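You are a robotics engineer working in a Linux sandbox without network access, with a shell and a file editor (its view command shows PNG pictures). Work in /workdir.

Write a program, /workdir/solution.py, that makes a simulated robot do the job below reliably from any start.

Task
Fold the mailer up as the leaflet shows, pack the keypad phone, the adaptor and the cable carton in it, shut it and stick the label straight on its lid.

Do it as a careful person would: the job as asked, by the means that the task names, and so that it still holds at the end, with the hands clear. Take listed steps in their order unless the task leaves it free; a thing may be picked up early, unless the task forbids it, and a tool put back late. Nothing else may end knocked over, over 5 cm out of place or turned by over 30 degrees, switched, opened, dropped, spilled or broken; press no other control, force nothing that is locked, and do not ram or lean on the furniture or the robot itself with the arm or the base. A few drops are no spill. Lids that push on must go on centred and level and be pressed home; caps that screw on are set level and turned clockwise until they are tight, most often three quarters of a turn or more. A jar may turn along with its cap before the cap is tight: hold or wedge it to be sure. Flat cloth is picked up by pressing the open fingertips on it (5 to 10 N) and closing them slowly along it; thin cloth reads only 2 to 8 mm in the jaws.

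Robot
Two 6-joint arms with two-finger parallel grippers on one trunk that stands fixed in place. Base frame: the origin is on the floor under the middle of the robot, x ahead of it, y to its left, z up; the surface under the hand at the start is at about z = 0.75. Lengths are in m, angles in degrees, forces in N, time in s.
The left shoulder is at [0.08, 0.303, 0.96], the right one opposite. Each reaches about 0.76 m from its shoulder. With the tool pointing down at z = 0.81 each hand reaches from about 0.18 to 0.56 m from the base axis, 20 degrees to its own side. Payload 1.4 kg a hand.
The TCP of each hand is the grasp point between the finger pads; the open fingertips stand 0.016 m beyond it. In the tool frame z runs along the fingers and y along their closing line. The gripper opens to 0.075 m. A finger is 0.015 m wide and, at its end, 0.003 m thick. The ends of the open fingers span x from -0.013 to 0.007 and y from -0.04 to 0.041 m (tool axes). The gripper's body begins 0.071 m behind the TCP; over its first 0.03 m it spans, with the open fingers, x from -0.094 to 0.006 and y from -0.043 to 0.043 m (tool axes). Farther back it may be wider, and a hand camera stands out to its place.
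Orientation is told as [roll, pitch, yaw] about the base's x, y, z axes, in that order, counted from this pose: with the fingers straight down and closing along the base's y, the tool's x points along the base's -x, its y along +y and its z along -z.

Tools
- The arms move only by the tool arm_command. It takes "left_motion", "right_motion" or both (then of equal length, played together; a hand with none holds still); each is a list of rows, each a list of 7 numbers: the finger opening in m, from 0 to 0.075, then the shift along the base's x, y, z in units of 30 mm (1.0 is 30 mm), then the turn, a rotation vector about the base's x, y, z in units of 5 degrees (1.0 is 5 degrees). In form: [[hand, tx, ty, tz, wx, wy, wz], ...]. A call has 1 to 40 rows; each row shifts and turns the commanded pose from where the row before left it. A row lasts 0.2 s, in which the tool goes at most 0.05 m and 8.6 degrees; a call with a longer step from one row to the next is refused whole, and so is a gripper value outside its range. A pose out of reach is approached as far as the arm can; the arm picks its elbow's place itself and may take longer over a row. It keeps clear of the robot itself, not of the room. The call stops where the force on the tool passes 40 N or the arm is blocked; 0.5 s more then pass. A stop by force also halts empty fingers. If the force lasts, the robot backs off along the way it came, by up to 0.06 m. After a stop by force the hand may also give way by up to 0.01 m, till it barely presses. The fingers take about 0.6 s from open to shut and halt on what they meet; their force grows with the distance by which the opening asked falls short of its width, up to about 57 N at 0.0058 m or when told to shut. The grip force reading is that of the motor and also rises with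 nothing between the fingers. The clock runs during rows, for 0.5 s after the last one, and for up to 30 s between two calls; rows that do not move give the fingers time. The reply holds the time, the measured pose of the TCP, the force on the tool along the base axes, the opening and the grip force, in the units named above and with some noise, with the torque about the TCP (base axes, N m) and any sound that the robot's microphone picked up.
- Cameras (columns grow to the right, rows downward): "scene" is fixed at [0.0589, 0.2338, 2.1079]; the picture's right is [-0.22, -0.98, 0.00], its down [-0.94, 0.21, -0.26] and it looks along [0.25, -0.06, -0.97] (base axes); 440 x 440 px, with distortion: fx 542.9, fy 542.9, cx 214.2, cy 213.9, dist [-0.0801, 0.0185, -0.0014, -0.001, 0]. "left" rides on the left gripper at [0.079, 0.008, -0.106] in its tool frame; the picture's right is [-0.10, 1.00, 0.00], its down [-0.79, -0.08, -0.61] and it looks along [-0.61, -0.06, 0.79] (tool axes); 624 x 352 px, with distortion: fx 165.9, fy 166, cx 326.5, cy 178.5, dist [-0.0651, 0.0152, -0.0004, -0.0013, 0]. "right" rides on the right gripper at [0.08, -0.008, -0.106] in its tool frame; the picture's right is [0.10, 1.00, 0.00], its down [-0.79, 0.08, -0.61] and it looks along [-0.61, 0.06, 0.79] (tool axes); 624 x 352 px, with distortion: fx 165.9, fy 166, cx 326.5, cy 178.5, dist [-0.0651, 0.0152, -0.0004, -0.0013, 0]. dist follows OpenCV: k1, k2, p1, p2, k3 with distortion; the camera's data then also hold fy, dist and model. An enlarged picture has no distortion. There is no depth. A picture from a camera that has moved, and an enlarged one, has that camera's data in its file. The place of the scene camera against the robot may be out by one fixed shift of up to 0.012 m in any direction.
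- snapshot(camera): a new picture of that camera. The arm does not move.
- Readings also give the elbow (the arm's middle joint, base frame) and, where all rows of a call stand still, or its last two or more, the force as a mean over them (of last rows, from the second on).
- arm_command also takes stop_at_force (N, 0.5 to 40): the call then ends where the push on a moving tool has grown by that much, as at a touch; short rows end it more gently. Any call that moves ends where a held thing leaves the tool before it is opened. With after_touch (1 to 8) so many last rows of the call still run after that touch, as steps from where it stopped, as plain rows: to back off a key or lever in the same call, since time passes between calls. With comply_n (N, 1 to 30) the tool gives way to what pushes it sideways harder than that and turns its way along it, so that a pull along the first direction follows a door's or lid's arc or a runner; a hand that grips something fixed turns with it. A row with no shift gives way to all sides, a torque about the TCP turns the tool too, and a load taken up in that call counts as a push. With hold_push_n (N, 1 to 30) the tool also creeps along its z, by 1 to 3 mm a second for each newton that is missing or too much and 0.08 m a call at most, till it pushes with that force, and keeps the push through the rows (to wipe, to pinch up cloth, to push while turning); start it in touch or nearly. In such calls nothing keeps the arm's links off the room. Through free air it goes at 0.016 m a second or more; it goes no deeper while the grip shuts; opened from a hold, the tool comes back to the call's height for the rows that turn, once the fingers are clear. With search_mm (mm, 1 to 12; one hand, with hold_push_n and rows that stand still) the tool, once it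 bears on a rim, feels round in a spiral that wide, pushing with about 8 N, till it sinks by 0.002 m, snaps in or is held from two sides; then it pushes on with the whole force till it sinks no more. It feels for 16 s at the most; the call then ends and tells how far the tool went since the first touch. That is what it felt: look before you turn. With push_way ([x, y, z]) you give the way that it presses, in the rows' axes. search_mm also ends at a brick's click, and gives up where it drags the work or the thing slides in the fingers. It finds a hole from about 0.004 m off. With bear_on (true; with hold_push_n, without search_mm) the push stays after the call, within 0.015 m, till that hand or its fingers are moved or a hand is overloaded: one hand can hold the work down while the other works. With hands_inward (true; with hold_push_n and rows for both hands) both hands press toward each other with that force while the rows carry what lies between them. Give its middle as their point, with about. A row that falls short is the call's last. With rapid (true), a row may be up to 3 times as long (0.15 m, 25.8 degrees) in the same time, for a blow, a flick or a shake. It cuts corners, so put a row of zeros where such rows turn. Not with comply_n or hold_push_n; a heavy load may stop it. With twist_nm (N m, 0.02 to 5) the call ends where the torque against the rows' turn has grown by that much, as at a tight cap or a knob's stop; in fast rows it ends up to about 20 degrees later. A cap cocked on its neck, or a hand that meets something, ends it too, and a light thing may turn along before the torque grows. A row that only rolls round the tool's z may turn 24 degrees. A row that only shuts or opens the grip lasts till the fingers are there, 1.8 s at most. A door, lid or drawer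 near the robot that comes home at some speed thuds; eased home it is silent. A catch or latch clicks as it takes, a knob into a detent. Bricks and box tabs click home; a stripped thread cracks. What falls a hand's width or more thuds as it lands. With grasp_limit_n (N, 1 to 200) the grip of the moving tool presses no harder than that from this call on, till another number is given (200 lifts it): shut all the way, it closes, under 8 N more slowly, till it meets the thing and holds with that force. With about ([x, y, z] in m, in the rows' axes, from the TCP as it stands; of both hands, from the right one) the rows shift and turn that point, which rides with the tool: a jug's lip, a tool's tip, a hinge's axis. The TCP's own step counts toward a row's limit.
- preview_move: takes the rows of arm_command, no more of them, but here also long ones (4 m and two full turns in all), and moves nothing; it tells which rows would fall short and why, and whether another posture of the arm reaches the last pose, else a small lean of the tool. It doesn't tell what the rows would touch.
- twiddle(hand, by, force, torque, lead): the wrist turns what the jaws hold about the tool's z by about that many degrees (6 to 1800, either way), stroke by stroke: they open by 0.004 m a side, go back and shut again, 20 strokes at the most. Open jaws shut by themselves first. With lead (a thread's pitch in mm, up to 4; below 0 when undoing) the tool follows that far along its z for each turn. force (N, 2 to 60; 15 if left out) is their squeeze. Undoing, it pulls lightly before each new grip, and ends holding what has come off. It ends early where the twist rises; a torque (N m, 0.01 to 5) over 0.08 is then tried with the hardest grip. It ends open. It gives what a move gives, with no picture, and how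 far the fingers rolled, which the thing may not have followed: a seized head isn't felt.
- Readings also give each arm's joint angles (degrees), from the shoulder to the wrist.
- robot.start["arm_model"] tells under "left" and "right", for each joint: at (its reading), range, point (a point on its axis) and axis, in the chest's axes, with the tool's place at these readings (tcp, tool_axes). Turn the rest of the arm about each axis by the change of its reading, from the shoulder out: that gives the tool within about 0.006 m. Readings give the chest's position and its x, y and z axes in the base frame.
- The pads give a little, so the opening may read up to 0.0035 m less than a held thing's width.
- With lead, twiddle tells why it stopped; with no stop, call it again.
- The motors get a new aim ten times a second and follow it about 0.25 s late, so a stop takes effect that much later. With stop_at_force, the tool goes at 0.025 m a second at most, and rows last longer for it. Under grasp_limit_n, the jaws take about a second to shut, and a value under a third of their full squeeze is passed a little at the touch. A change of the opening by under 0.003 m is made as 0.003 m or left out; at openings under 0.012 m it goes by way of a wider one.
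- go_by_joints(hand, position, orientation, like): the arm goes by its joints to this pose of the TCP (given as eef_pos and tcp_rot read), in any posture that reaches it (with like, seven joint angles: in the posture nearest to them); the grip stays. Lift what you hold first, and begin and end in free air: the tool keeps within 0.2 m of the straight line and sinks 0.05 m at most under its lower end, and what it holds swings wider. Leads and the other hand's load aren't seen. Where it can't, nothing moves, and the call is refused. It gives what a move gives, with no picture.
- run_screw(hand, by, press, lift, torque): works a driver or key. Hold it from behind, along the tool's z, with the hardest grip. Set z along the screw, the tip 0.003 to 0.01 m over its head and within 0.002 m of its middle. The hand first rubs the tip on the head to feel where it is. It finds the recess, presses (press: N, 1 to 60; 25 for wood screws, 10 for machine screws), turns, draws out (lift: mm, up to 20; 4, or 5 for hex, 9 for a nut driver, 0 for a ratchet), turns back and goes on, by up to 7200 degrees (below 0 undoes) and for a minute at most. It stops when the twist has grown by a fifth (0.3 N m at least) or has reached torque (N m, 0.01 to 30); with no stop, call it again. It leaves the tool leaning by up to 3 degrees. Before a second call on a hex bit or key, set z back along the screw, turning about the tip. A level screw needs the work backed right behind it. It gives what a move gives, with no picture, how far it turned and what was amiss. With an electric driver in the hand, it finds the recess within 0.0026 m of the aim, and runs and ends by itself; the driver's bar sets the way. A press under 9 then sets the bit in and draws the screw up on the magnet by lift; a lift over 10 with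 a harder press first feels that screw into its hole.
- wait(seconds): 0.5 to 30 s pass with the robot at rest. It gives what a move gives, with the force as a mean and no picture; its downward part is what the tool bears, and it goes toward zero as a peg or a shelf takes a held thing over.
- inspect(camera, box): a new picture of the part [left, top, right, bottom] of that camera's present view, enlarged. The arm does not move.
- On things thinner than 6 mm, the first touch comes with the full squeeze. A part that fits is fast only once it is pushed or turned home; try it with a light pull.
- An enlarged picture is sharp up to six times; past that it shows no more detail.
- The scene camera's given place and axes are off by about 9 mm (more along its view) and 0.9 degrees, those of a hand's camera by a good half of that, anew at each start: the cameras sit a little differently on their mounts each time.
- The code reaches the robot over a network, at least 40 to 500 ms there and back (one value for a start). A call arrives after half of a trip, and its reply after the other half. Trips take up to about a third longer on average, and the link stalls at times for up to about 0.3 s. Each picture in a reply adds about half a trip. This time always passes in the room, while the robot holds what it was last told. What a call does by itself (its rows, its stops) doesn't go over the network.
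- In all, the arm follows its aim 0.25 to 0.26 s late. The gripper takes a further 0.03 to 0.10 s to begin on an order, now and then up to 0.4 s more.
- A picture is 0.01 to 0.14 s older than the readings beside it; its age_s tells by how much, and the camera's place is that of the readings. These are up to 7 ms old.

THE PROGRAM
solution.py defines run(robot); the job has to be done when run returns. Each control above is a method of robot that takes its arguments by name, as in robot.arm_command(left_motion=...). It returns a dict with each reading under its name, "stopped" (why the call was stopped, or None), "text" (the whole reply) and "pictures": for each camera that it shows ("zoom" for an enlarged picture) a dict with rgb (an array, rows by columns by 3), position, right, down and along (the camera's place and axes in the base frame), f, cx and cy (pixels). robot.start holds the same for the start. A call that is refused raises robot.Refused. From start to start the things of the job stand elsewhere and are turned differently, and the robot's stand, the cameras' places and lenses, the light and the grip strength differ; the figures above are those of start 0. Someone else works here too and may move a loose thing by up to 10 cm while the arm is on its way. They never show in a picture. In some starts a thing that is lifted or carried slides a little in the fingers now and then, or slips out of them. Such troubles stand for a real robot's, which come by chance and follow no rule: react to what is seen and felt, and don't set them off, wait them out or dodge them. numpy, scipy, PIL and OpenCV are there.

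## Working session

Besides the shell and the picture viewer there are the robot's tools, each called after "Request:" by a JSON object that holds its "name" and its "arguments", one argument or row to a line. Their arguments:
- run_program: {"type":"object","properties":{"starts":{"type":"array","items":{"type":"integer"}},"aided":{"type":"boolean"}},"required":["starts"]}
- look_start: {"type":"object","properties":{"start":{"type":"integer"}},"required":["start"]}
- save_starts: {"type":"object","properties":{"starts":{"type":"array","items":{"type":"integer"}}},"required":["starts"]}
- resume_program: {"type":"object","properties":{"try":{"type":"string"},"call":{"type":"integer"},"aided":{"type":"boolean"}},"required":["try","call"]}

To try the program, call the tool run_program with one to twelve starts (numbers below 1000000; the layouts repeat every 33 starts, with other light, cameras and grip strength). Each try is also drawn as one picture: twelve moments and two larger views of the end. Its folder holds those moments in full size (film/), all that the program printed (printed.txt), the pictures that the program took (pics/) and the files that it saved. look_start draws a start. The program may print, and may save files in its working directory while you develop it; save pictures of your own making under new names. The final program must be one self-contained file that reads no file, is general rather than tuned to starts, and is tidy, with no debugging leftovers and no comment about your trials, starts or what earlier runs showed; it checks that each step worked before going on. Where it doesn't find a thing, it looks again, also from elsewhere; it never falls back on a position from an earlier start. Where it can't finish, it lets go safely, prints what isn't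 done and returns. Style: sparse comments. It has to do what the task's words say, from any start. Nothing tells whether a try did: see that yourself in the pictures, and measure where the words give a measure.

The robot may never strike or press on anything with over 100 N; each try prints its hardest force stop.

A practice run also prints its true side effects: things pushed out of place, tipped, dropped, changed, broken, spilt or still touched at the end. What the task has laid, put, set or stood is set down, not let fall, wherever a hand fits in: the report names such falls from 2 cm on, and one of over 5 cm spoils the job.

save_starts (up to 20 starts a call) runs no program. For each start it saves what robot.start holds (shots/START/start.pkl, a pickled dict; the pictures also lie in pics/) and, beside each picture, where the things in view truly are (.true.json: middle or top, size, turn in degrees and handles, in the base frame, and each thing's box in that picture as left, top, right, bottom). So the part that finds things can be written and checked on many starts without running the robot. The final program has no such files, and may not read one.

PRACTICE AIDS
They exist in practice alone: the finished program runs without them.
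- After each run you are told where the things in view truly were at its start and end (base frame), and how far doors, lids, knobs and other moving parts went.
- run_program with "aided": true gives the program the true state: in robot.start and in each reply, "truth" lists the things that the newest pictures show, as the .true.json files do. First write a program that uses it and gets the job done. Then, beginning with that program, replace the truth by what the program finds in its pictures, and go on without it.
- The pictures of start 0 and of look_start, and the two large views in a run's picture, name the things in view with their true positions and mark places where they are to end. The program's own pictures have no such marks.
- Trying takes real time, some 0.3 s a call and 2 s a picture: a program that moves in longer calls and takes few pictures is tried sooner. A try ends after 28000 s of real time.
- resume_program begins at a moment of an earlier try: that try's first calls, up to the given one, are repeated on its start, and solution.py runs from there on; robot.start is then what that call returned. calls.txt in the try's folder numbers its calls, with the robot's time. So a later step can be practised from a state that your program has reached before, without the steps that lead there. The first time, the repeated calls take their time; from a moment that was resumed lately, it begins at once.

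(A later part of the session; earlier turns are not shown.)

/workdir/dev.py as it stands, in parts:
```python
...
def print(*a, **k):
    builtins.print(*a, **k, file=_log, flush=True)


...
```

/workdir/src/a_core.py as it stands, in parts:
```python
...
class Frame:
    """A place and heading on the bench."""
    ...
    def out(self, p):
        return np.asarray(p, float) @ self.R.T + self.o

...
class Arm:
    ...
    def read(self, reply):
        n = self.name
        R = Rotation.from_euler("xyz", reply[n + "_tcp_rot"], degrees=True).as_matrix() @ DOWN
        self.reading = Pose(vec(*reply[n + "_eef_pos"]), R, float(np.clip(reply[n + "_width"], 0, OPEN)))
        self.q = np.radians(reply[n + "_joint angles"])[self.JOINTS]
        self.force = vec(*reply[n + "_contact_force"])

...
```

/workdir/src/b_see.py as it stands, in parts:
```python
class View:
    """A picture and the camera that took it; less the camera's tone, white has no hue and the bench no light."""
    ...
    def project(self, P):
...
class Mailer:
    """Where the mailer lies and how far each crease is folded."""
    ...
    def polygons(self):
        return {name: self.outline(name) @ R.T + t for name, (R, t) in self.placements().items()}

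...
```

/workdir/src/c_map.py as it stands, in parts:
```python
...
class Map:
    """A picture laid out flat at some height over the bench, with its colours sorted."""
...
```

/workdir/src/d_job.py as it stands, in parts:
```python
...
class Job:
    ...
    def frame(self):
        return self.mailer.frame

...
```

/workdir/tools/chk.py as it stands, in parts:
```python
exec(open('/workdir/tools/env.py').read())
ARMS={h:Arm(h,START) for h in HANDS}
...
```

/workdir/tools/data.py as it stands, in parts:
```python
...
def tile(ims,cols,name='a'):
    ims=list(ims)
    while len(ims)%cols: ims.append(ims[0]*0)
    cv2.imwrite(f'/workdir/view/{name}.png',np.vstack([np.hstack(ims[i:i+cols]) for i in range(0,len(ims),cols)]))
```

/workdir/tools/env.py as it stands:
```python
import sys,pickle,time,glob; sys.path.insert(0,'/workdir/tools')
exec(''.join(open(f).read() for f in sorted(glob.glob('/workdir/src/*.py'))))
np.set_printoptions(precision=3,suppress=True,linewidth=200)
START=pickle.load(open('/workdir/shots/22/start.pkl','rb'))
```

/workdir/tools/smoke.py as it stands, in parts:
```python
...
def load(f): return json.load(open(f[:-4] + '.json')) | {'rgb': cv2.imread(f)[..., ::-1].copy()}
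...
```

```bash
cd /workdir && ls runs/088_start{12,131,10}/meas_*.pkl | tr '\n' ' ' | sed 's|runs/088_start||g; s|/meas_|:|g; s|.pkl||g'; cat > tools/meas.py <<'E'
exec(open('/workdir/tools/env.py').read())
def load_meas(f):
    n,png,d,tone,place,folds,names,span,parts=pickle.load(open(f,'rb'))
    rgb=cv2.imdecode(png,1)[...,::-1].copy()
    v=View(dict(rgb=rgb,position=d['o'],right=d['R'][:,0],down=d['R'][:,1],along=d['R'][:,2],f=d['f'][0],fy=d['f'][1],cx=d['c'][0],cy=d['c'][1],dist=d['dist']),tone)
    return v,Mailer(Frame(*place),folds),names,span,parts
def draw(v,m,k=2,col=(0,255,255),crop=None):
    im=cv2.resize(v.rgb[...,::-1],None,fx=k,fy=k,interpolation=cv2.INTER_CUBIC)
    if m is not None:
        for P in m.polygons().values(): cv2.polylines(im,[np.round(((v.project(P)+.5)*k-.5)*8).astype(np.int32)],True,col,1,cv2.LINE_AA,3)
    return im
def cut(im,v,c,r,k=2):
    x,y=(v.project(c)*k).astype(int); im=np.pad(im,((r,r),(r,r),(0,0))); return im[y:y+2*r,x:x+2*r]
def tile(ims,cols,name='a'):
    ims=list(ims)
    while len(ims)%cols: ims.append(ims[0]*0)
    cv2.imwrite(f'/workdir/view/{name}.png',np.vstack([np.hstack(ims[i:i+cols]) for i in range(0,len(ims),cols)]))
E
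cat > /tmp/t.py <<'E'
exec(open('/workdir/tools/meas.py').read())
ims=[]
for s in (12,131,10):
    fs=sorted(glob.glob(f'/workdir/runs/088_start{s}/meas_*.pkl'))
    L=[load_meas(f) for f in fs[-9:]]; L=[l for l in L if l[3]<.05][-4:]
    for v,m,names,span,parts in L: ims.append(cut(draw(v,None,1.4),v,m.frame.out((.02,0,.07)),170,1.4))
tile(ims,4)
E
python3 /tmp/t.py
```

```text
10:132 10:189 10:201 10:202 10:226 10:230 10:239 10:241 10:243 10:245 10:247 10:314 10:346 10:347 10:414 10:415 10:455 10:456 10:479 10:480 10:501 10:502 12:146 12:202 12:214 12:215 12:239 12:243 12:249 12:251 12:253 12:255 12:257 12:259 12:327 12:328 12:359 12:360 12:365 12:366 12:444 12:445 12:483 12:484 12:506 12:507 12:527 12:528 131:091 131:148 131:154 131:178 131:182 131:188 131:190 131:192 131:194 131:196 131:238 131:239 131:278 131:309 131:310 131:315 131:316 131:412 131:413 131:447 131:448 131:472 131:473 131:493 
```

View /workdir/view/a.png

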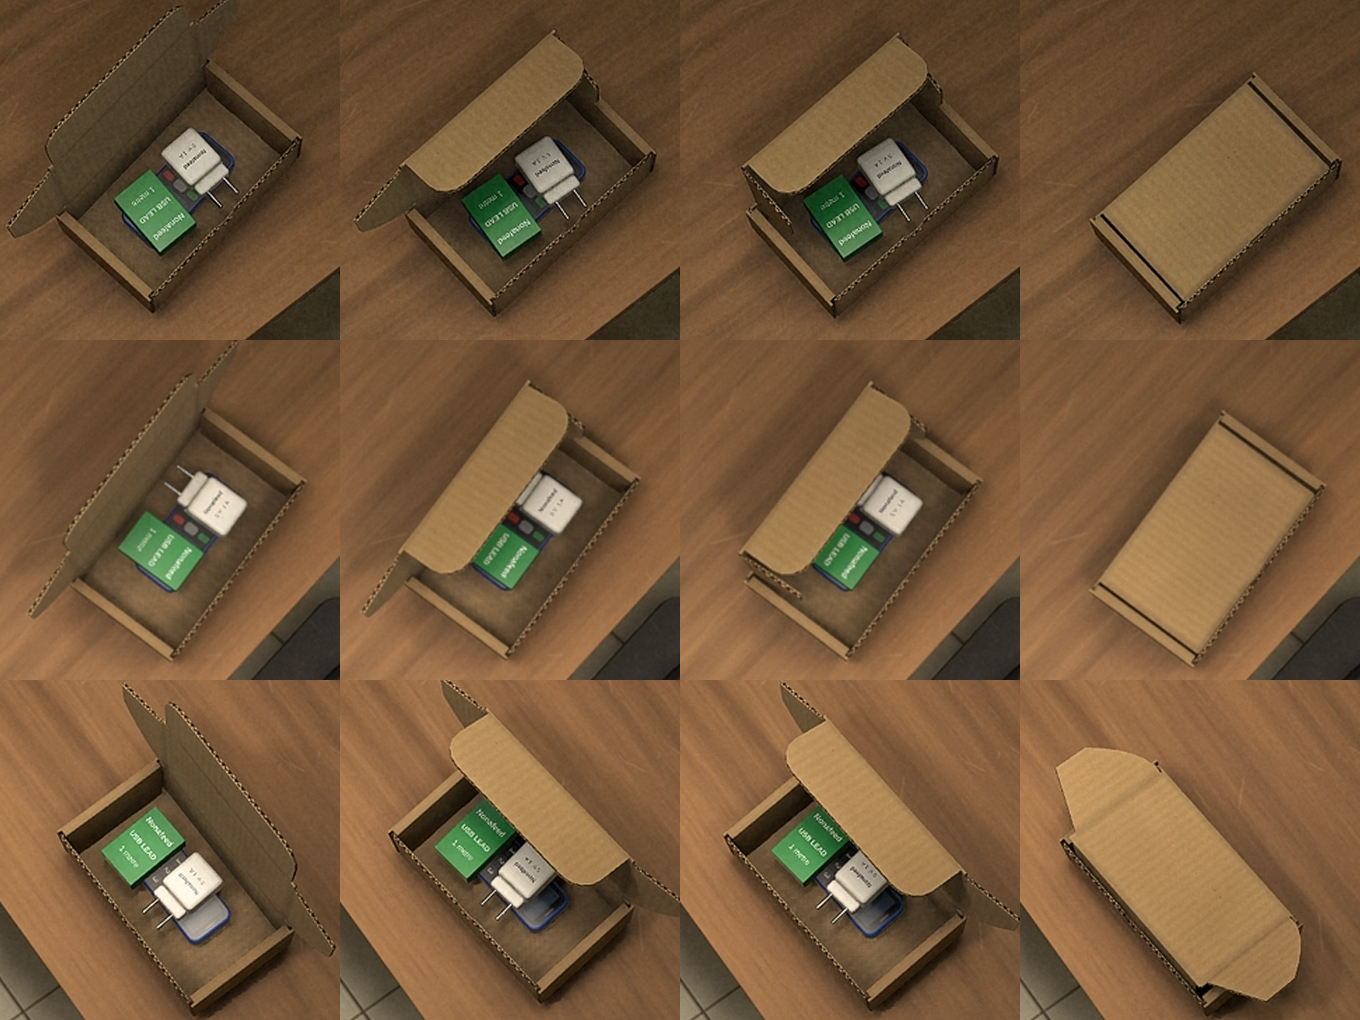

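```bash
cd /workdir && cat > /tmp/t.py <<'E'
exec(open('/workdir/tools/meas.py').read())
ims=[]
for s,k in ((12,-4),(131,-3),(10,-2),(3,-4),(22,-1),(8,-1),(7,-1),(17,-1)):
    fs=sorted(glob.glob(f'/workdir/runs/088_start{s}/meas_*.pkl'))
    L=[load_meas(f) for f in fs[-9:]]; L=[l for l in L if l[3]<.05][-4:]
    v,m,names,span,parts=L[k]
    c=m.frame.out((.02,0,.07))
    a=v.hue[...,0]-.4*v.hue[...,1]
    ims.append(cut(draw(v,None,1),v,c,160,1))
    ims.append(cut(cv2.applyColorMap(np.clip((a+.6)/.5*255,0,255).astype(np.uint8),cv2.COLORMAP_JET),v,c,160,1))
    print(v.size)
tile(ims,4)
E
python3 /tmp/t.py | head -1
```

```text
[440. 440.]
```

View /workdir/view/a.png

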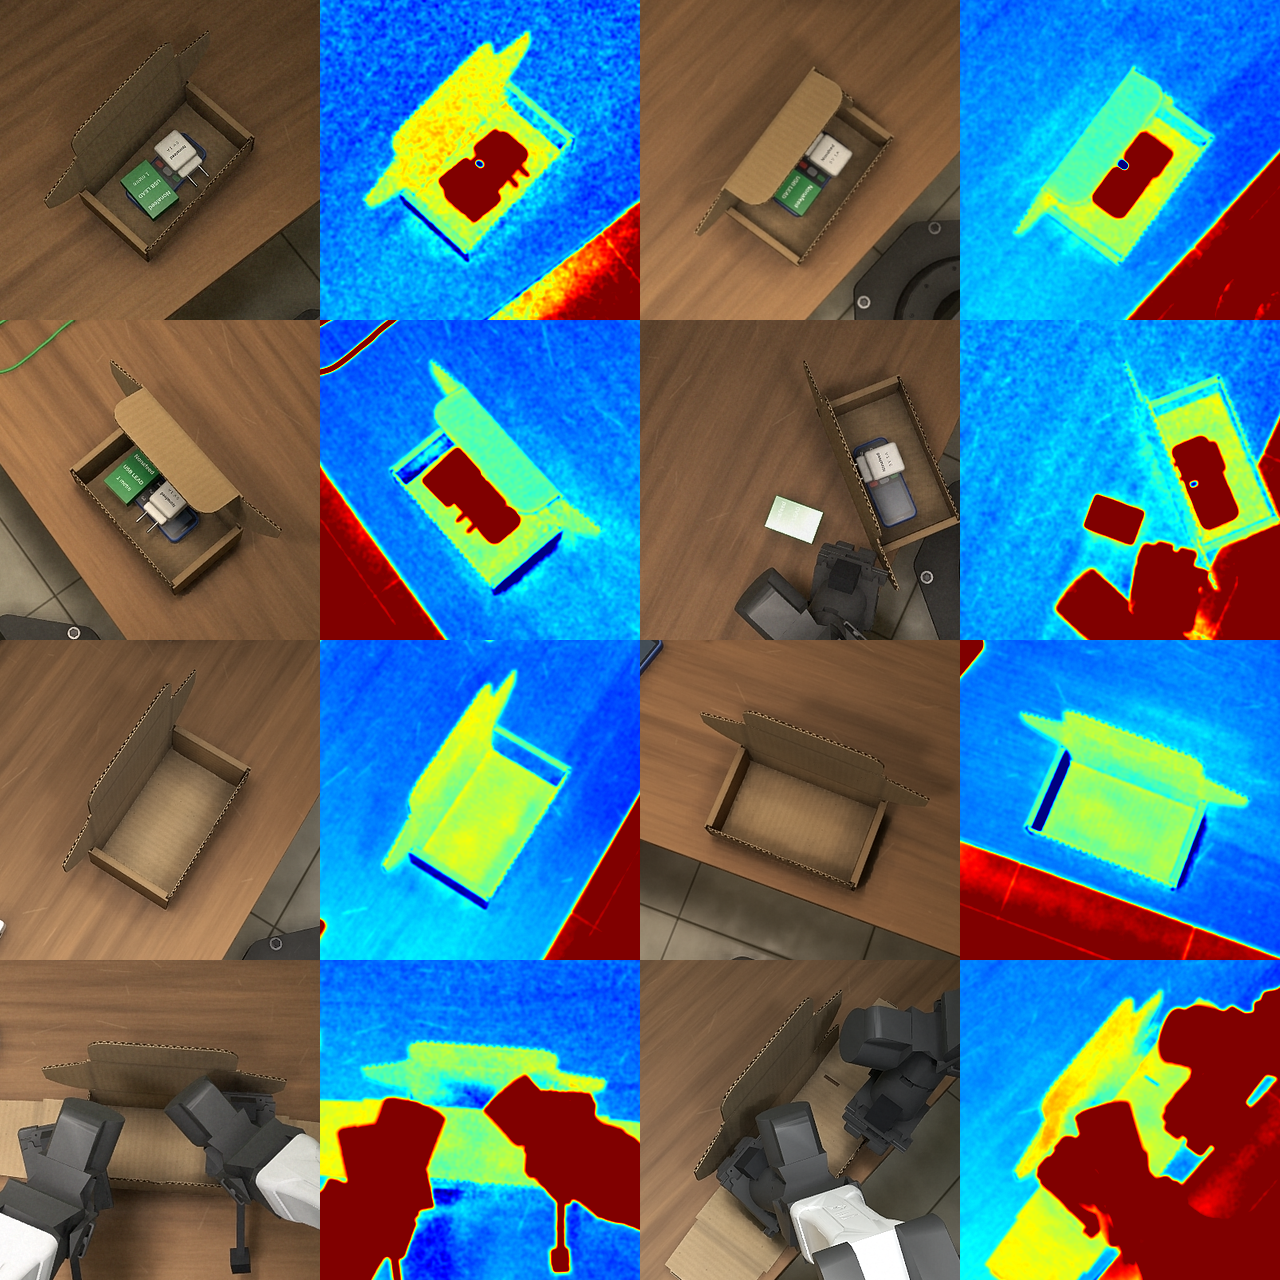

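```bash
cd /workdir && for s in 12 10; do echo ==== $s; sed -n '/#### pack_all/,/#### fold_flaps/p' runs/088_start$s/log.txt | awk '/fold_wing\+3/{p=1} p{print} /fold_wing\+7/{p=0}' | sed -E 's/ (l|r)(be|fe|iw|ow|wt)=[0-9-]+//g; s/ fw=[0-9]+//; s/ w0//; s/^[0-9]+ [a-z_]+\+[0-9]+ //' | cut -c1-90 | tail -12; done; sed -n '/#### pack_all/,/fold_tuck+8/p' runs/088_start12/log.txt | sed -E 's/ (l|r)(be|fe|iw|ow|wt)=[0-9-]+//g; s/ fw=[0-9]+//' | cut -c1-100 | tail -17
```

```text
==== 12
R[61 -48 118] F[-4 -1 0] m[7 -11 2] 1 l=-10 rlwg=172 tf=68
R[41 -146 114] F[-3 1 2] m[7 -11 2] 1 rlwg=94
L[93 126 115] F[0 -1 0] m[5 -11 2] 0 bw=89 rlwg=94
L[37 121 113] F[4 1 -1] m[5 -11 3] 0 t1 llwg=19
L[19 118 116] F[3 2 0] m[5 -11 3] 0 t1 llwg=38
L[19 108 118] F[-1 1 0] m[5 -11 3] 0 t1 llwg=47
L[18 89 118] F[3 3 -1] m[5 -11 2] 0 t1 llwg=74
L[22 67 116] F[2 1 -2] m[5 -11 2] 0 llwg=111
L[35 54 114] F[-2 1 2] m[5 -11 1] 0 llwg=136 l=-4
L[50 46 116] F[-4 1 0] m[5 -11 1] 0 llwg=164 l=-6 tf=68
L[62 45 121] F[-4 0 1] m[5 -11 1] 0 llwg=172 l=-9 tf=68
L[42 147 114] F[-2 -1 2] m[5 -11 1] 0 llwg=90 rlwg=94
==== 10
R[41 -144 117] F[-3 1 1] m[14 -13 2] 2 rlwg=-15
L[84 127 108] F[1 1 1] m[5 -12 2] 0 bw=89
L[19 121 107] F[3 1 -1] m[5 -12 2] 0
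L[34 121 115] F[1 0 -1] m[5 -12 2] 0
L[19 116 116] F[2 0 -1] m[5 -12 2] 0
L[21 107 119] F[-3 0 0] m[5 -12 2] 0
L[21 89 122] F[1 1 0] m[5 -12 2] 0
L[30 70 121] F[2 1 -1] m[5 -12 2] 0
L[39 56 119] F[0 1 1] m[5 -12 2] 0 tf=69
L[51 49 114] F[-1 1 2] m[5 -12 2] 0 tf=69
L[60 49 119] F[-4 0 0] m[5 -12 1] 0 l=-5 tf=69
L[35 150 112] F[0 -1 0] m[5 -12 1] 0
450 hold_fron+7 L[-52 44 46] F[0 0 3] w2 g58 m[6 -14 3] 0 t1 bw=89
451 hold_fron+8 L[-57 48 41] F[1 -2 20] w2 g58 m[6 -14 3] 0 t1 bw=89
452 fold_tuck+2 R[61 -128 212] F[-2 -1 0] w50 m[6 -14 2] 0 t1 bw=89
453 follow+5 R[61 -93 191] F[2 -1 -1] w50 m[6 -14 2] 0 t1 bw=89
454 follow+5 R[60 -94 193] F[2 -1 -1] w50 m[6 -14 2] 0 t1 bw=89
455 fold_tuck+4 R[57 -57 192] F[-2 0 0] w20 m[7 -14 2] 0 bw=89 rlwg=-16
456 follow+5 R[45 -58 188] F[-3 -1 1] w21 g6 m[8 -13 1] 1 bw=89 l=3 rlwg=-27 tf=16
457 follow+5 R[37 -60 183] F[2 -2 0] w21 g6 m[8 -12 1] 1 l=2 rlwg=-8 tf=44
458 follow+5 R[33 -62 174] F[3 -4 -1] w21 g6 m[9 -12 2] 2 l=2 rlwg=-8 tf=70
459 follow+5 R[32 -64 163] F[-3 -4 1] w21 g5 m[10 -11 2] 2 l=2 rlwg=-8 tf=92
460 follow+5 R[32 -65 155] F[2 -7 0] w21 g4 m[11 -10 2] 3 l=2 rlwg=-8 tf=108
461 follow+5 R[36 -65 148] F[1 -7 -1] w21 g4 m[12 -9 3] 4 t1 l=3 rlwg=-8 tf=122
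462 follow+5 R[36 -65 147] F[1 -7 -2] w21 g4 m[12 -9 3] 4 t1 l=3 rlwg=-8 tf=122
463 follow+5 R[36 -64 147] F[-1 -6 -1] w21 g4 m[12 -9 3] 4 t1 l=3 rlwg=-8 tf=122
464 follow+5 R[36 -64 148] F[1 -7 -2] w21 g5 m[12 -9 3] 4 t1 l=3 rlwg=-8 tf=122
465 fold_tuck+7 R[38 -55 184] F[1 0 1] w30 m[9 -10 2] 2 bw=89 rlwg=-7 tf=68
466 fold_tuck+8 R[35 -139 198] F[-2 1 0] w30 m[9 -11 2] 2 bw=89 rlwg=-7
```

```bash
cd /workdir && cat > /tmp/t.py <<'E'
exec(open('/workdir/tools/meas.py').read())
import json
def load(f): return json.load(open(f[:-4] + '.json')) | {'rgb': cv2.imread(f)[..., ::-1].copy()}
ims=[]
for s in (7,6):
    fs=sorted(glob.glob(f'/workdir/runs/088_start{s}/pics/*_scene.png'))
    tone=View(load(fs[0])).tone(); v=View(load(fs[-1]),tone); print(s,tone,View(load(fs[-1])).tone())
    top=Map(v,(.5,.04),.6,.005)
    ims+= [v.rgb[...,::-1], cv2.applyColorMap(np.clip((v.hue[...,1]-v.hue[...,0])*255,0,255).astype(np.uint8),cv2.COLORMAP_JET), cv2.resize(np.dstack([top.wood[::-1,::-1]*255]*3).astype(np.uint8),(440,440))]
tile(ims[:3],3)
E
python3 /tmp/t.py
```

```text
7 [-0.022  0.087  4.51 ] [-0.023  0.091  4.564]
6 [-0.003  0.03   4.373] [-0.003  0.03   4.373]
```

View /workdir/view/a.png

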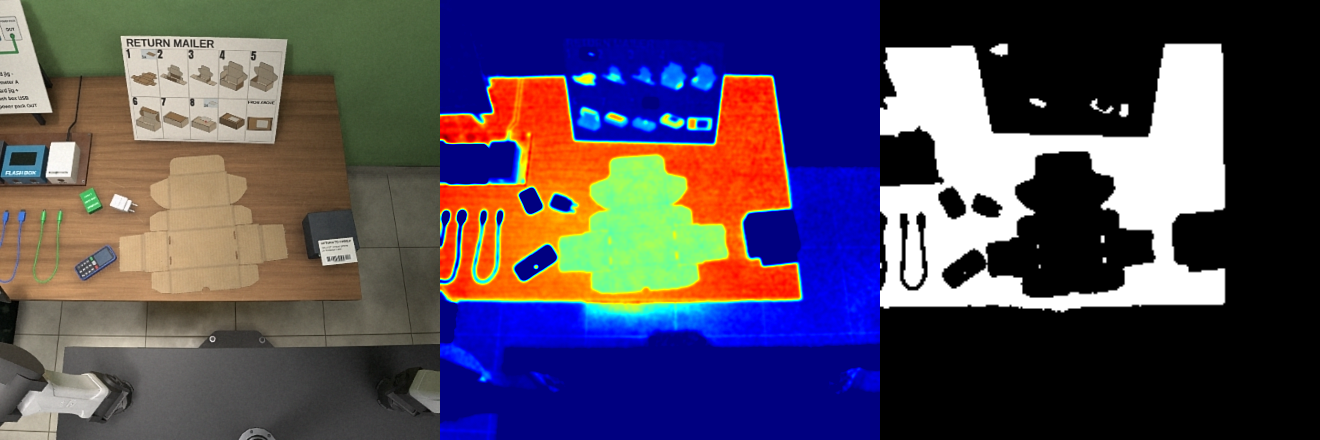

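```bash
cd /workdir && cat runs/087_start11/printed.txt | head -5; grep -c "pick False\|in_place False\|set_down False" runs/088_start*/log.txt | tr '\n' ' '; echo; for s in 3 8 10 12 22 131; do echo -n "$s: pinch tries L/R: "; sed -n '/#### fold_right_ears/,/#### fold_left_side/p' runs/088_start$s/log.txt | grep -c "roll_side+11" | tr '\n' ' ';  sed -n '/#### fold_left_side/,/#### fold_right_side/p' runs/088_start$s/log.txt | grep -c "roll_side+11" | tr '\n' ' '; echo -n " pry: ";  grep "pry_front+21" runs/088_start$s/log.txt | sed 's/.*fw=//; s/^[0-9]* pry.*/0/' | tr '\n' ' '; echo; done; for s in 1 7 13 17 4; do echo -n "$s pry: ";  grep "pry_front+21" runs/088_start$s/log.txt | sed 's/.*fw=//; s/^[0-9]* pry.*/0/' | tr '\n' ' '; echo; done; cat tools/opt.py | head -40
```

```text
exception in fold_ends
runs/088_start1/log.txt:0 runs/088_start10/log.txt:0 runs/088_start12/log.txt:2 runs/088_start13/log.txt:0 runs/088_start131/log.txt:0 runs/088_start17/log.txt:0 runs/088_start22/log.txt:0 runs/088_start3/log.txt:0 runs/088_start4/log.txt:1 runs/088_start6/log.txt:0 runs/088_start7/log.txt:0 runs/088_start8/log.txt:0 
3: pinch tries L/R: 1 1  pry: 10 
8: pinch tries L/R: 1 1  pry: 4 16 
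10: pinch tries L/R: 1 1  pry: 14 
12: pinch tries L/R: 1 1  pry: 11 
22: pinch tries L/R: 1 1  pry: 13 
131: pinch tries L/R: 2 1  pry: 11 
1 pry: 13 20 23 24 
7 pry: 12 
13 pry: 14 
17 pry: 0 10 
4 pry: 0 5 9 21 
exec(open('/workdir/tools/chk.py').read())
from scipy.spatial import ConvexHull
import functools, itertools
HULL={n:ConvexHull(Mailer.outline(n)[:,:2]).equations for n in Mailer.PANELS}
@functools.lru_cache(None)
def hp(w):
    P,t=hand_points(w); return P,t=='tip',np.isin(t,('tip','fin'))
def short(name): return ''.join(x[0] for x in name.split()[:-1])+name.split()[-1]
def capsule(a,b,r):
    ax=unit(b-a); e=unit(cross(ax,vec(.3,.5,.81))); f=cross(ax,e); n=int(np.linalg.norm(b-a)/.012)+2
    return [a+(b-a)*s+k*r*(cos(t)*e+sin(t)*f) for s in np.linspace(0,1,n) for t in range(0,360,30) for k in ((1,.5) if s in (0,1) else (1,))]
def arm_points(hand,q):
    _,_,J,pts=ARMS[hand].forward(q); ax=J[3:].T
    return np.array(capsule(pts[4]-.005*ax[4],pts[4]+.058*ax[4],.036)+capsule(pts[3]-.042*ax[3],pts[3]+.042*ax[3],.035)+capsule(pts[3],pts[4],.03)+capsule(pts[2],pts[3],.04))
def whole(hand,pose,q=None):
    return np.r_[world(pose)[0],arm_points(hand,ik(hand,pose,q)[0])]
def apart2(l,r):
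    from scipy.spatial import cKDTree
    return int(1000*cKDTree(whole('left',l)).query(whole('right',r))[0].min())
def gaps(pose,mailer,things=True,arm=None):
    """name -> (tip, finger, rest) clearance in mm; negative = passes through"""
    P,tip,fin=hp(round(pose.w,3)); P=P@pose.R.T+pose.p; out={}
    if arm is not None:
        A=arm_points(*arm); P=np.r_[P,A]; tip=np.r_[tip,np.zeros(len(A),bool)]; fin=np.r_[fin,np.zeros(len(A),bool)]
    def note(n,d): out[n]=(d[tip].min()*1e3,d[fin&~tip].min()*1e3,d[~fin].min()*1e3)
    note('bench',P[:,2]-BENCH)
    if things:
        Q=mailer.frame.into(P); note('THINGS',np.where((Q[:,1]>np.where(abs(Q[:,0])<.06,.235,.15))|(Q[:,0]>.28),Q[:,2]-.024,1.)); note('FEEDER',np.maximum(Q[:,2]-.077,np.minimum(Q[:,1]+.25,np.maximum(Q[:,1]+.165,.088-Q[:,0]))))
    for name,(R,tt) in (mailer._pl if hasattr(mailer,'_pl') else mailer.__dict__.setdefault('_pl',mailer.placements())).items():
        Q=(P-tt)@R; e=(Q[:,:2]@HULL[name][:,:2].T+HULL[name][:,2]).max(1); z=Q[:,2]-.0015; dz=abs(z)-.0015
        d=np.where(e>0,np.hypot(e,np.maximum(dz,0)),dz)
        inside=(e<0)&(dz<.02)
        if inside.any() and z[inside].min()<0<z[inside].max() and d.min()<.003:
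            side=1 if z[inside].max()>-z[inside].min() else -1
            d=np.where(inside&(z*side<0),-np.minimum(abs(z)+.0015,-e),d)
        note(short(name),d)
    return out
def reach(hand,poses):
    q=None;worst=0;Q=[]
    for p in poses:
```

```bash
cd /workdir; ls; wc -l src/*.py dev.py; cat src/a_core.py
```

```text
__pycache__
build.sh
dev.py
exp.py
lib.py
pics
runs
shots
solution.py
src
start0
tools
view
   344 src/a_core.py
   265 src/b_see.py
   125 src/c_eyes.py
   148 src/c_map.py
   199 src/c_room.py
   129 src/d_job.py
   262 src/e_fold.py
    76 src/f_shut.py
   188 src/g_pack.py
    77 src/h_label.py
   168 src/z_run.py
   212 dev.py
  2193 total
"""Folds a roll-end mailer, packs three things in it, shuts it and labels it.

Lengths are in metres and angles in degrees. The mailer's frame has its origin on the bench under
the middle of the floor panel, u towards the lid, v to the left and z up.
"""
import copy
import itertools

import cv2
import numpy as np
from scipy.ndimage import distance_transform_edt
from scipy.optimize import least_squares
from scipy.sparse import csr_matrix
from scipy.sparse.csgraph import dijkstra
from scipy.spatial import cKDTree
from scipy.spatial.transform import Rotation

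BENCH = 0.75
HANDS = ("left", "right")
SIDE = {"left": 1, "right": -1}
OTHER = {"left": "right", "right": "left"}
DOWN = np.diag([-1.0, 1.0, -1.0])
OPEN = 0.075
TIP = 0.016


class Trouble(Exception):
    """A step could not be finished."""


def vec(*a):
    return np.array(a, float)


UP = vec(0, 0, 1)


def unit(a):
    return a / np.linalg.norm(a)


def cross(a, b):
    return vec(a[1] * b[2] - a[2] * b[1], a[2] * b[0] - a[0] * b[2], a[0] * b[1] - a[1] * b[0])


def expm(w):
    return cv2.Rodrigues(np.asarray(w, float))[0]


def logm(R):
    return Rotation.from_matrix(R).as_rotvec()


def rx(a):
    return expm((np.radians(a), 0, 0))


def ry(a):
    return expm((0, np.radians(a), 0))


def rz(a):
    return expm((0, 0, np.radians(a)))


def sin(a):
    return np.sin(np.radians(a))


def cos(a):
    return np.cos(np.radians(a))


def wrap(a, period=360):
    return (a + period / 2) % period - period / 2


class Pose:
    """A place and orientation of the TCP, the finger opening, and the force and moment that the hand exerts."""

    def __init__(self, p, R, w, load=(0,) * 6):
        self.p, self.R, self.w, self.load = p, R, w, vec(*load)

    def point(self, x=0.0, y=0.0, z=TIP):
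        return self.p + self.R @ vec(x, y, z)

    def shifted(self, d):
        return Pose(self.p + d, self.R, self.w, self.load)

    def opened(self, w):
        return Pose(self.p, self.R, w, self.load)

    def pushing(self, force, point=(0, 0, TIP)):
        return Pose(self.p, self.R, self.w, self.load + np.r_[force, cross(self.R @ vec(*point), force)])

    def towards(self, other, s):
        turn = expm(s * logm(other.R @ self.R.T))
        return Pose(self.p + s * (other.p - self.p), turn @ self.R, self.w + s * (other.w - self.w),
                    self.load + s * (other.load - self.load))


class Frame:
    """A place and heading on the bench."""

    def __init__(self, x, y, yaw):
        self.o, self.yaw, self.R = vec(x, y, BENCH), yaw, rz(yaw)

    @property
    def place(self):
        return vec(*self.o[:2], self.yaw)

    def near(self, other, distance, turn):
        return np.linalg.norm(self.o - other.o) < distance and abs(wrap(self.yaw - other.yaw)) < turn

    def out(self, p):
        return np.asarray(p, float) @ self.R.T + self.o

    def into(self, p):
        return (np.asarray(p, float) - self.o) @ self.R

    def pose(self, p, turn, w, point=(0, 0, TIP), push=(0, 0, 0)):
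        """The pose, turned so from pointing down, that puts this point of the tool at p."""
        R = self.R @ turn @ DOWN
        return Pose(self.out(p) - R @ vec(*point), R, w).pushing(self.R @ push, point)

    def swung(self, pose, pivot, turn):
        pivot, turn = self.out(pivot), self.R @ turn @ self.R.T
        return Pose(pivot + turn @ (pose.p - pivot), turn @ pose.R, pose.w, pose.load)


class Arm:
    """Kinematics of one arm, and a linear model of how far it truly lies from its readings."""

    JOINTS = [0, 1, 3, 4, 5, 6]
    # joint zeros, sag, shift and tilt of the mount, link lengths, then the camera's shift and turn
    MEAN = vec(*[0] * 6, 0.0005, 0.002, 0.007, 0.008, *[0] * 13)
    SPREAD = vec(*[0.012] * 3, *[0.04] * 3, 0.001, 0.002, 0.005, 0.01, *[0.004] * 3, 0.004, 0.004,
                 0.002, 0.002, *[0.004] * 3, *[0.006] * 3)
    STIFFNESS = vec(68, 68, 68, 11, 11, 10)
    FRICTION = np.radians([0.17, 0.72, 0.52, 0.42, 0.33, 0.33])
    DROOP = np.radians([0, 0, -0.28, 0.12, 0, 0])
    REVERSAL = np.radians([0.1, 0.15, 0.15, 0.3, 0.3, 0.3])
    # the corners of the hand, and the edge of the robot's deck (x, z) that the arm keeps them from
    HULL = np.array([(0.094, 0, -0.124)] + [(x, s * y, z) for s in (1, -1) for x, y, z in (
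        (0.004, 0.055, -0.06), (-0.098, 0.052, -0.06), (0.002, 0.042, -0.022), (-0.05, 0.012, -0.142), (-0.025, 0.015, -0.195))])
    DECK = vec(0.154, 0.864)

    def __init__(self, name, start):
        model = start["arm_model"][name]
        chest = vec(*start["chest position"])
        self.name = name
        self.zero = np.radians(model["at"])[self.JOINTS]
        self.limits = np.radians(model["range"])[self.JOINTS] + (0.04, -0.04)
        self.limits[2, 0] = 0.6
        self.points = np.array(model["point"])[self.JOINTS] + chest
        self.axes = np.array([unit(vec(*model["axis"][j])) for j in self.JOINTS])
        self.tcp = vec(*model["tcp"]) + chest
        self.tool = Rotation.from_matrix(np.array(model["tool_axes"]).T).as_matrix()
        self.errors = self.MEAN.copy()
        self.read(start)
        self.restart(self.reading.w)

    def restart(self, w):
        """Takes the measured pose for the commanded one, as the robot does after a stop."""
        self.command, self.aim = self.reading.opened(w), self.actual.opened(w)
        self.wanted, self.heading, self.bias = self.q, np.zeros(6), np.zeros(3)

    def read(self, reply):
        n = self.name
        R = Rotation.from_euler("xyz", reply[n + "_tcp_rot"], degrees=True).as_matrix() @ DOWN
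        self.reading = Pose(vec(*reply[n + "_eef_pos"]), R, float(np.clip(reply[n + "_width"], 0, OPEN)))
        self.q = np.radians(reply[n + "_joint angles"])[self.JOINTS]
        self.force = vec(*reply[n + "_contact_force"])

    def forward(self, q):
        R, t, axes, points = np.eye(3), np.zeros(3), [], []
        for axis, point, angle in zip(self.axes, self.points, q - self.zero):
            axes.append(R @ axis)
            points.append(R @ point + t)
            turn = expm(axis * angle)
            t = t + R @ (point - turn @ point)
            R = R @ turn
        p, axes, points = R @ self.tcp + t, np.array(axes), np.array(points)
        return p, R @ self.tool, np.vstack([np.cross(axes, p - points).T, axes.T]), points

    def inverse(self, pose, q, weight=0.2):
        """Joint angles for a pose, and how far they miss it; out of reach, the place goes before the turn."""
        low, high = self.limits.T
        for _ in range(30):
            p, R, J, _ = self.forward(q)
            e = np.r_[pose.p - p, weight * logm(pose.R @ R.T)]
            if np.linalg.norm(e) < 2e-4:
                break
            J[3:] *= weight
            for _ in range(2):
                step = J.T @ np.linalg.solve(J @ J.T + 1e-5 * np.eye(6), e)
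                J[:, (q <= low) & (step < 0) | (q >= high) & (step > 0)] = 0
            q = np.clip(q + step / max(1.0, abs(step).max() / 0.4), low, high)
            if abs(step).max() < 1e-3:
                break
        miss = np.linalg.norm(e)
        return (self.inverse(pose, q, 0.03)[0] if miss > 0.002 and weight > 0.1 else q), miss

    def error_terms(self, q):
        """The TCP's shift and turn for one unit of each of the arm's own errors."""
        p, R, J, pts = self.forward(q)
        masses = [(pts[1:3].mean(0), 1.2, 1), (pts[2:4].mean(0), 1.0, 2), (pts[3], 0.8, 3),
                  (p + R @ vec(-0.04, 0, -0.1), 0.7, 5)]
        load = [sum(cross(c - pts[j], (0, 0, -9.8 * m)) @ J[3:, j] for c, m, last in masses if last >= j)
                for j in range(1, 5)]
        shifts = [np.r_[d, 0, 0, 0] for d in np.eye(3)]
        tilts = [np.r_[cross(a, p - pts[0]), a] for a in np.eye(3)[:2]]
        links = [np.r_[unit(pts[j + 1] - pts[j]), 0, 0, 0] for j in (1, 2)]
        return np.column_stack([J, J[:, 1:5] * load, *shifts, *tilts, *links])

    def corrected(self, pose, q, sign=1):
        e = sign * self.error_terms(q) @ self.errors[:-6]
        return Pose(pose.p + e[:3], expm(e[3:]) @ pose.R, pose.w)

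    @property
    def actual(self):
        return self.corrected(self.reading, self.q)

    def deck_gap(self, pose):
        corners = (self.HULL @ pose.R.T + pose.p)[:, ::2]
        return np.linalg.norm(np.maximum(corners - self.DECK, 0), axis=1).min() - 0.017

    def reaches(self, *poses, gap=0.008):
        q = self.q
        for pose in poses:
            q, miss = self.inverse(pose, q)
            if miss > 0.002 or self.deck_gap(self.corrected(pose, q, -1)) < gap:
                return False
        return True

    @property
    def lag(self):
        return self.aim.point() - self.actual.point()

    def lean_in(self, most, axes=(1, 1, 1)):
        """Adds the push that makes up for the lag, up to so many newtons in the soft directions."""
        _, R, J, _ = self.forward(self.q)
        J = J[:3] + np.cross(J[3:].T, TIP * R[:, 2]).T
        give, ways = np.linalg.eigh(J / self.STIFFNESS @ J.T)
        most = np.maximum(most, 0.004 / give)
        self.bias = ways @ np.clip(self.bias @ ways + 0.75 * (self.lag * axes @ ways) / give, -most, most)

    def rows(self, way):
        """Command rows that lead the soft joints by their friction and by the push that is wanted."""
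        q, rows = self.q, []
        for k, pose in enumerate(way):
            q, _ = self.inverse(pose, q)
            q, _ = self.inverse(self.corrected(pose, q, -1), q)
            wanted = q + self.forward(q)[2].T @ pose.pushing(self.bias).load / self.STIFFNESS
            self.heading = np.clip(self.heading + (wanted - self.wanted) / self.REVERSAL, -1, 1)
            self.wanted = wanted
            p, R = self.forward(wanted + self.FRICTION * self.heading + self.DROOP)[:2]
            while True:
                shift, turn = p - self.command.p, logm(R @ self.command.R.T)
                s = 1 / max(1.0, np.linalg.norm(shift) / 0.049, np.linalg.norm(turn) / np.radians(8.5))
                w = float(np.clip(pose.w, 0, OPEN))
                rows.append([w, *(s * shift / 0.03).tolist(), *(s * np.degrees(turn) / 5).tolist()])
                self.command = Pose(self.command.p + s * shift, expm(s * turn) @ self.command.R, w)
                if s == 1 or k < len(way) - 1:
                    break
        self.aim = way[-1]
        return rows


class Rig:
    """Moves the two arms along paths that are given in true coordinates."""

    def __init__(self, robot):
        self.robot = robot
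        self.arm = {h: Arm(h, robot.start) for h in HANDS}
        self.reply = robot.start
        self.clicks = 0

    def call(self, **arguments):
        self.reply = self.robot.arm_command(**arguments)
        for arm in self.arm.values():
            arm.read(self.reply)
        self.clicks += self.reply["text"].count("click")
        return self.reply["stopped"]

    def previews(self, hand, poses):
        """Whether the robot itself finds these poses in reach, one after the other."""
        arm, rows = self.arm[hand], []
        q, last = arm.q, arm.command
        for pose in poses:
            q, _ = arm.inverse(pose, q)
            pose = arm.corrected(pose, q, -1)
            rows.append([float(pose.w), *((pose.p - last.p) / 0.03).tolist(), *(np.degrees(logm(pose.R @ last.R.T)) / 5).tolist()])
            last = pose
        return "fall short" not in self.robot.preview_move(**{hand + "_motion": rows})["text"]

    @property
    def slipped(self):
        return "left the tool" in (self.reply.get("stopped") or "")

    def move(self, step=0.02, turn=6.0, rest=0, options=None, **paths):
        """Goes through the poses given for each hand; says whether it got to the end."""
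        paths = {h: list(p) if isinstance(p, (list, tuple)) else [p] for h, p in paths.items()}
        ways = {h: [self.arm[h].aim] for h in paths}
        for k in range(max(map(len, paths.values()))):
            legs = {h: (ways[h][-1], p[min(k, len(p) - 1)]) for h, p in paths.items()}
            n = int(np.ceil(max(max(np.linalg.norm(b.p - a.p) / step, abs(b.w - a.w) / max(step, 0.006),
                                    np.degrees(np.linalg.norm(logm(b.R @ a.R.T))) / turn,
                                    np.linalg.norm(b.load - a.load) / 6, 1)
                                for a, b in legs.values())))
            for h, (a, b) in legs.items():
                ways[h] += [a.towards(b, (i + 1) / n) for i in range(n)]
        rows = {h: self.arm[h].rows(way[1:] + way[-1:] * rest) for h, way in ways.items()}
        length = max(map(len, rows.values()))
        rows = {h: r + [[r[-1][0], 0, 0, 0, 0, 0, 0]] * (length - len(r)) for h, r in rows.items()}
        for i in range(0, length, 40):
            stopped = self.call(**{h + "_motion": r[i:i + 40] for h, r in rows.items()}, **options or {})
            short = [h for h in paths if f"{h} hand out of reach" in self.reply["text"]]
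            for h in HANDS if stopped else paths if short and i + 40 < length else short:
                self.arm[h].restart(rows[h][i:i + 40][-1][0] if h in rows else self.arm[h].aim.w)
            if stopped or short:
                return False
        return True

    def follow(self, hand, poses, step=0.01, most=4.0, within=0.002, gate=1.0):
        """Goes through the poses, making up for light loads as they show; says whether it got there."""
        arm = self.arm[hand]
        for pose in poses:
            for _ in range(4):
                if not self.move(step, **{hand: pose}) and not self.slipped:
                    return False
                lag = np.linalg.norm(arm.lag)
                if pose is poses[-1] and lag < within:
                    return True
                arm.lean_in(most)
                if pose is not poses[-1] and lag < gate:
                    break
        return lag < 3 * within

    def relax(self, hand):
        self.arm[hand].bias = np.zeros(3)

    def nudge(self, hand, shift, step=0.01):
        return self.move(step, **{hand: self.arm[hand].aim.shifted(vec(*shift))})
```

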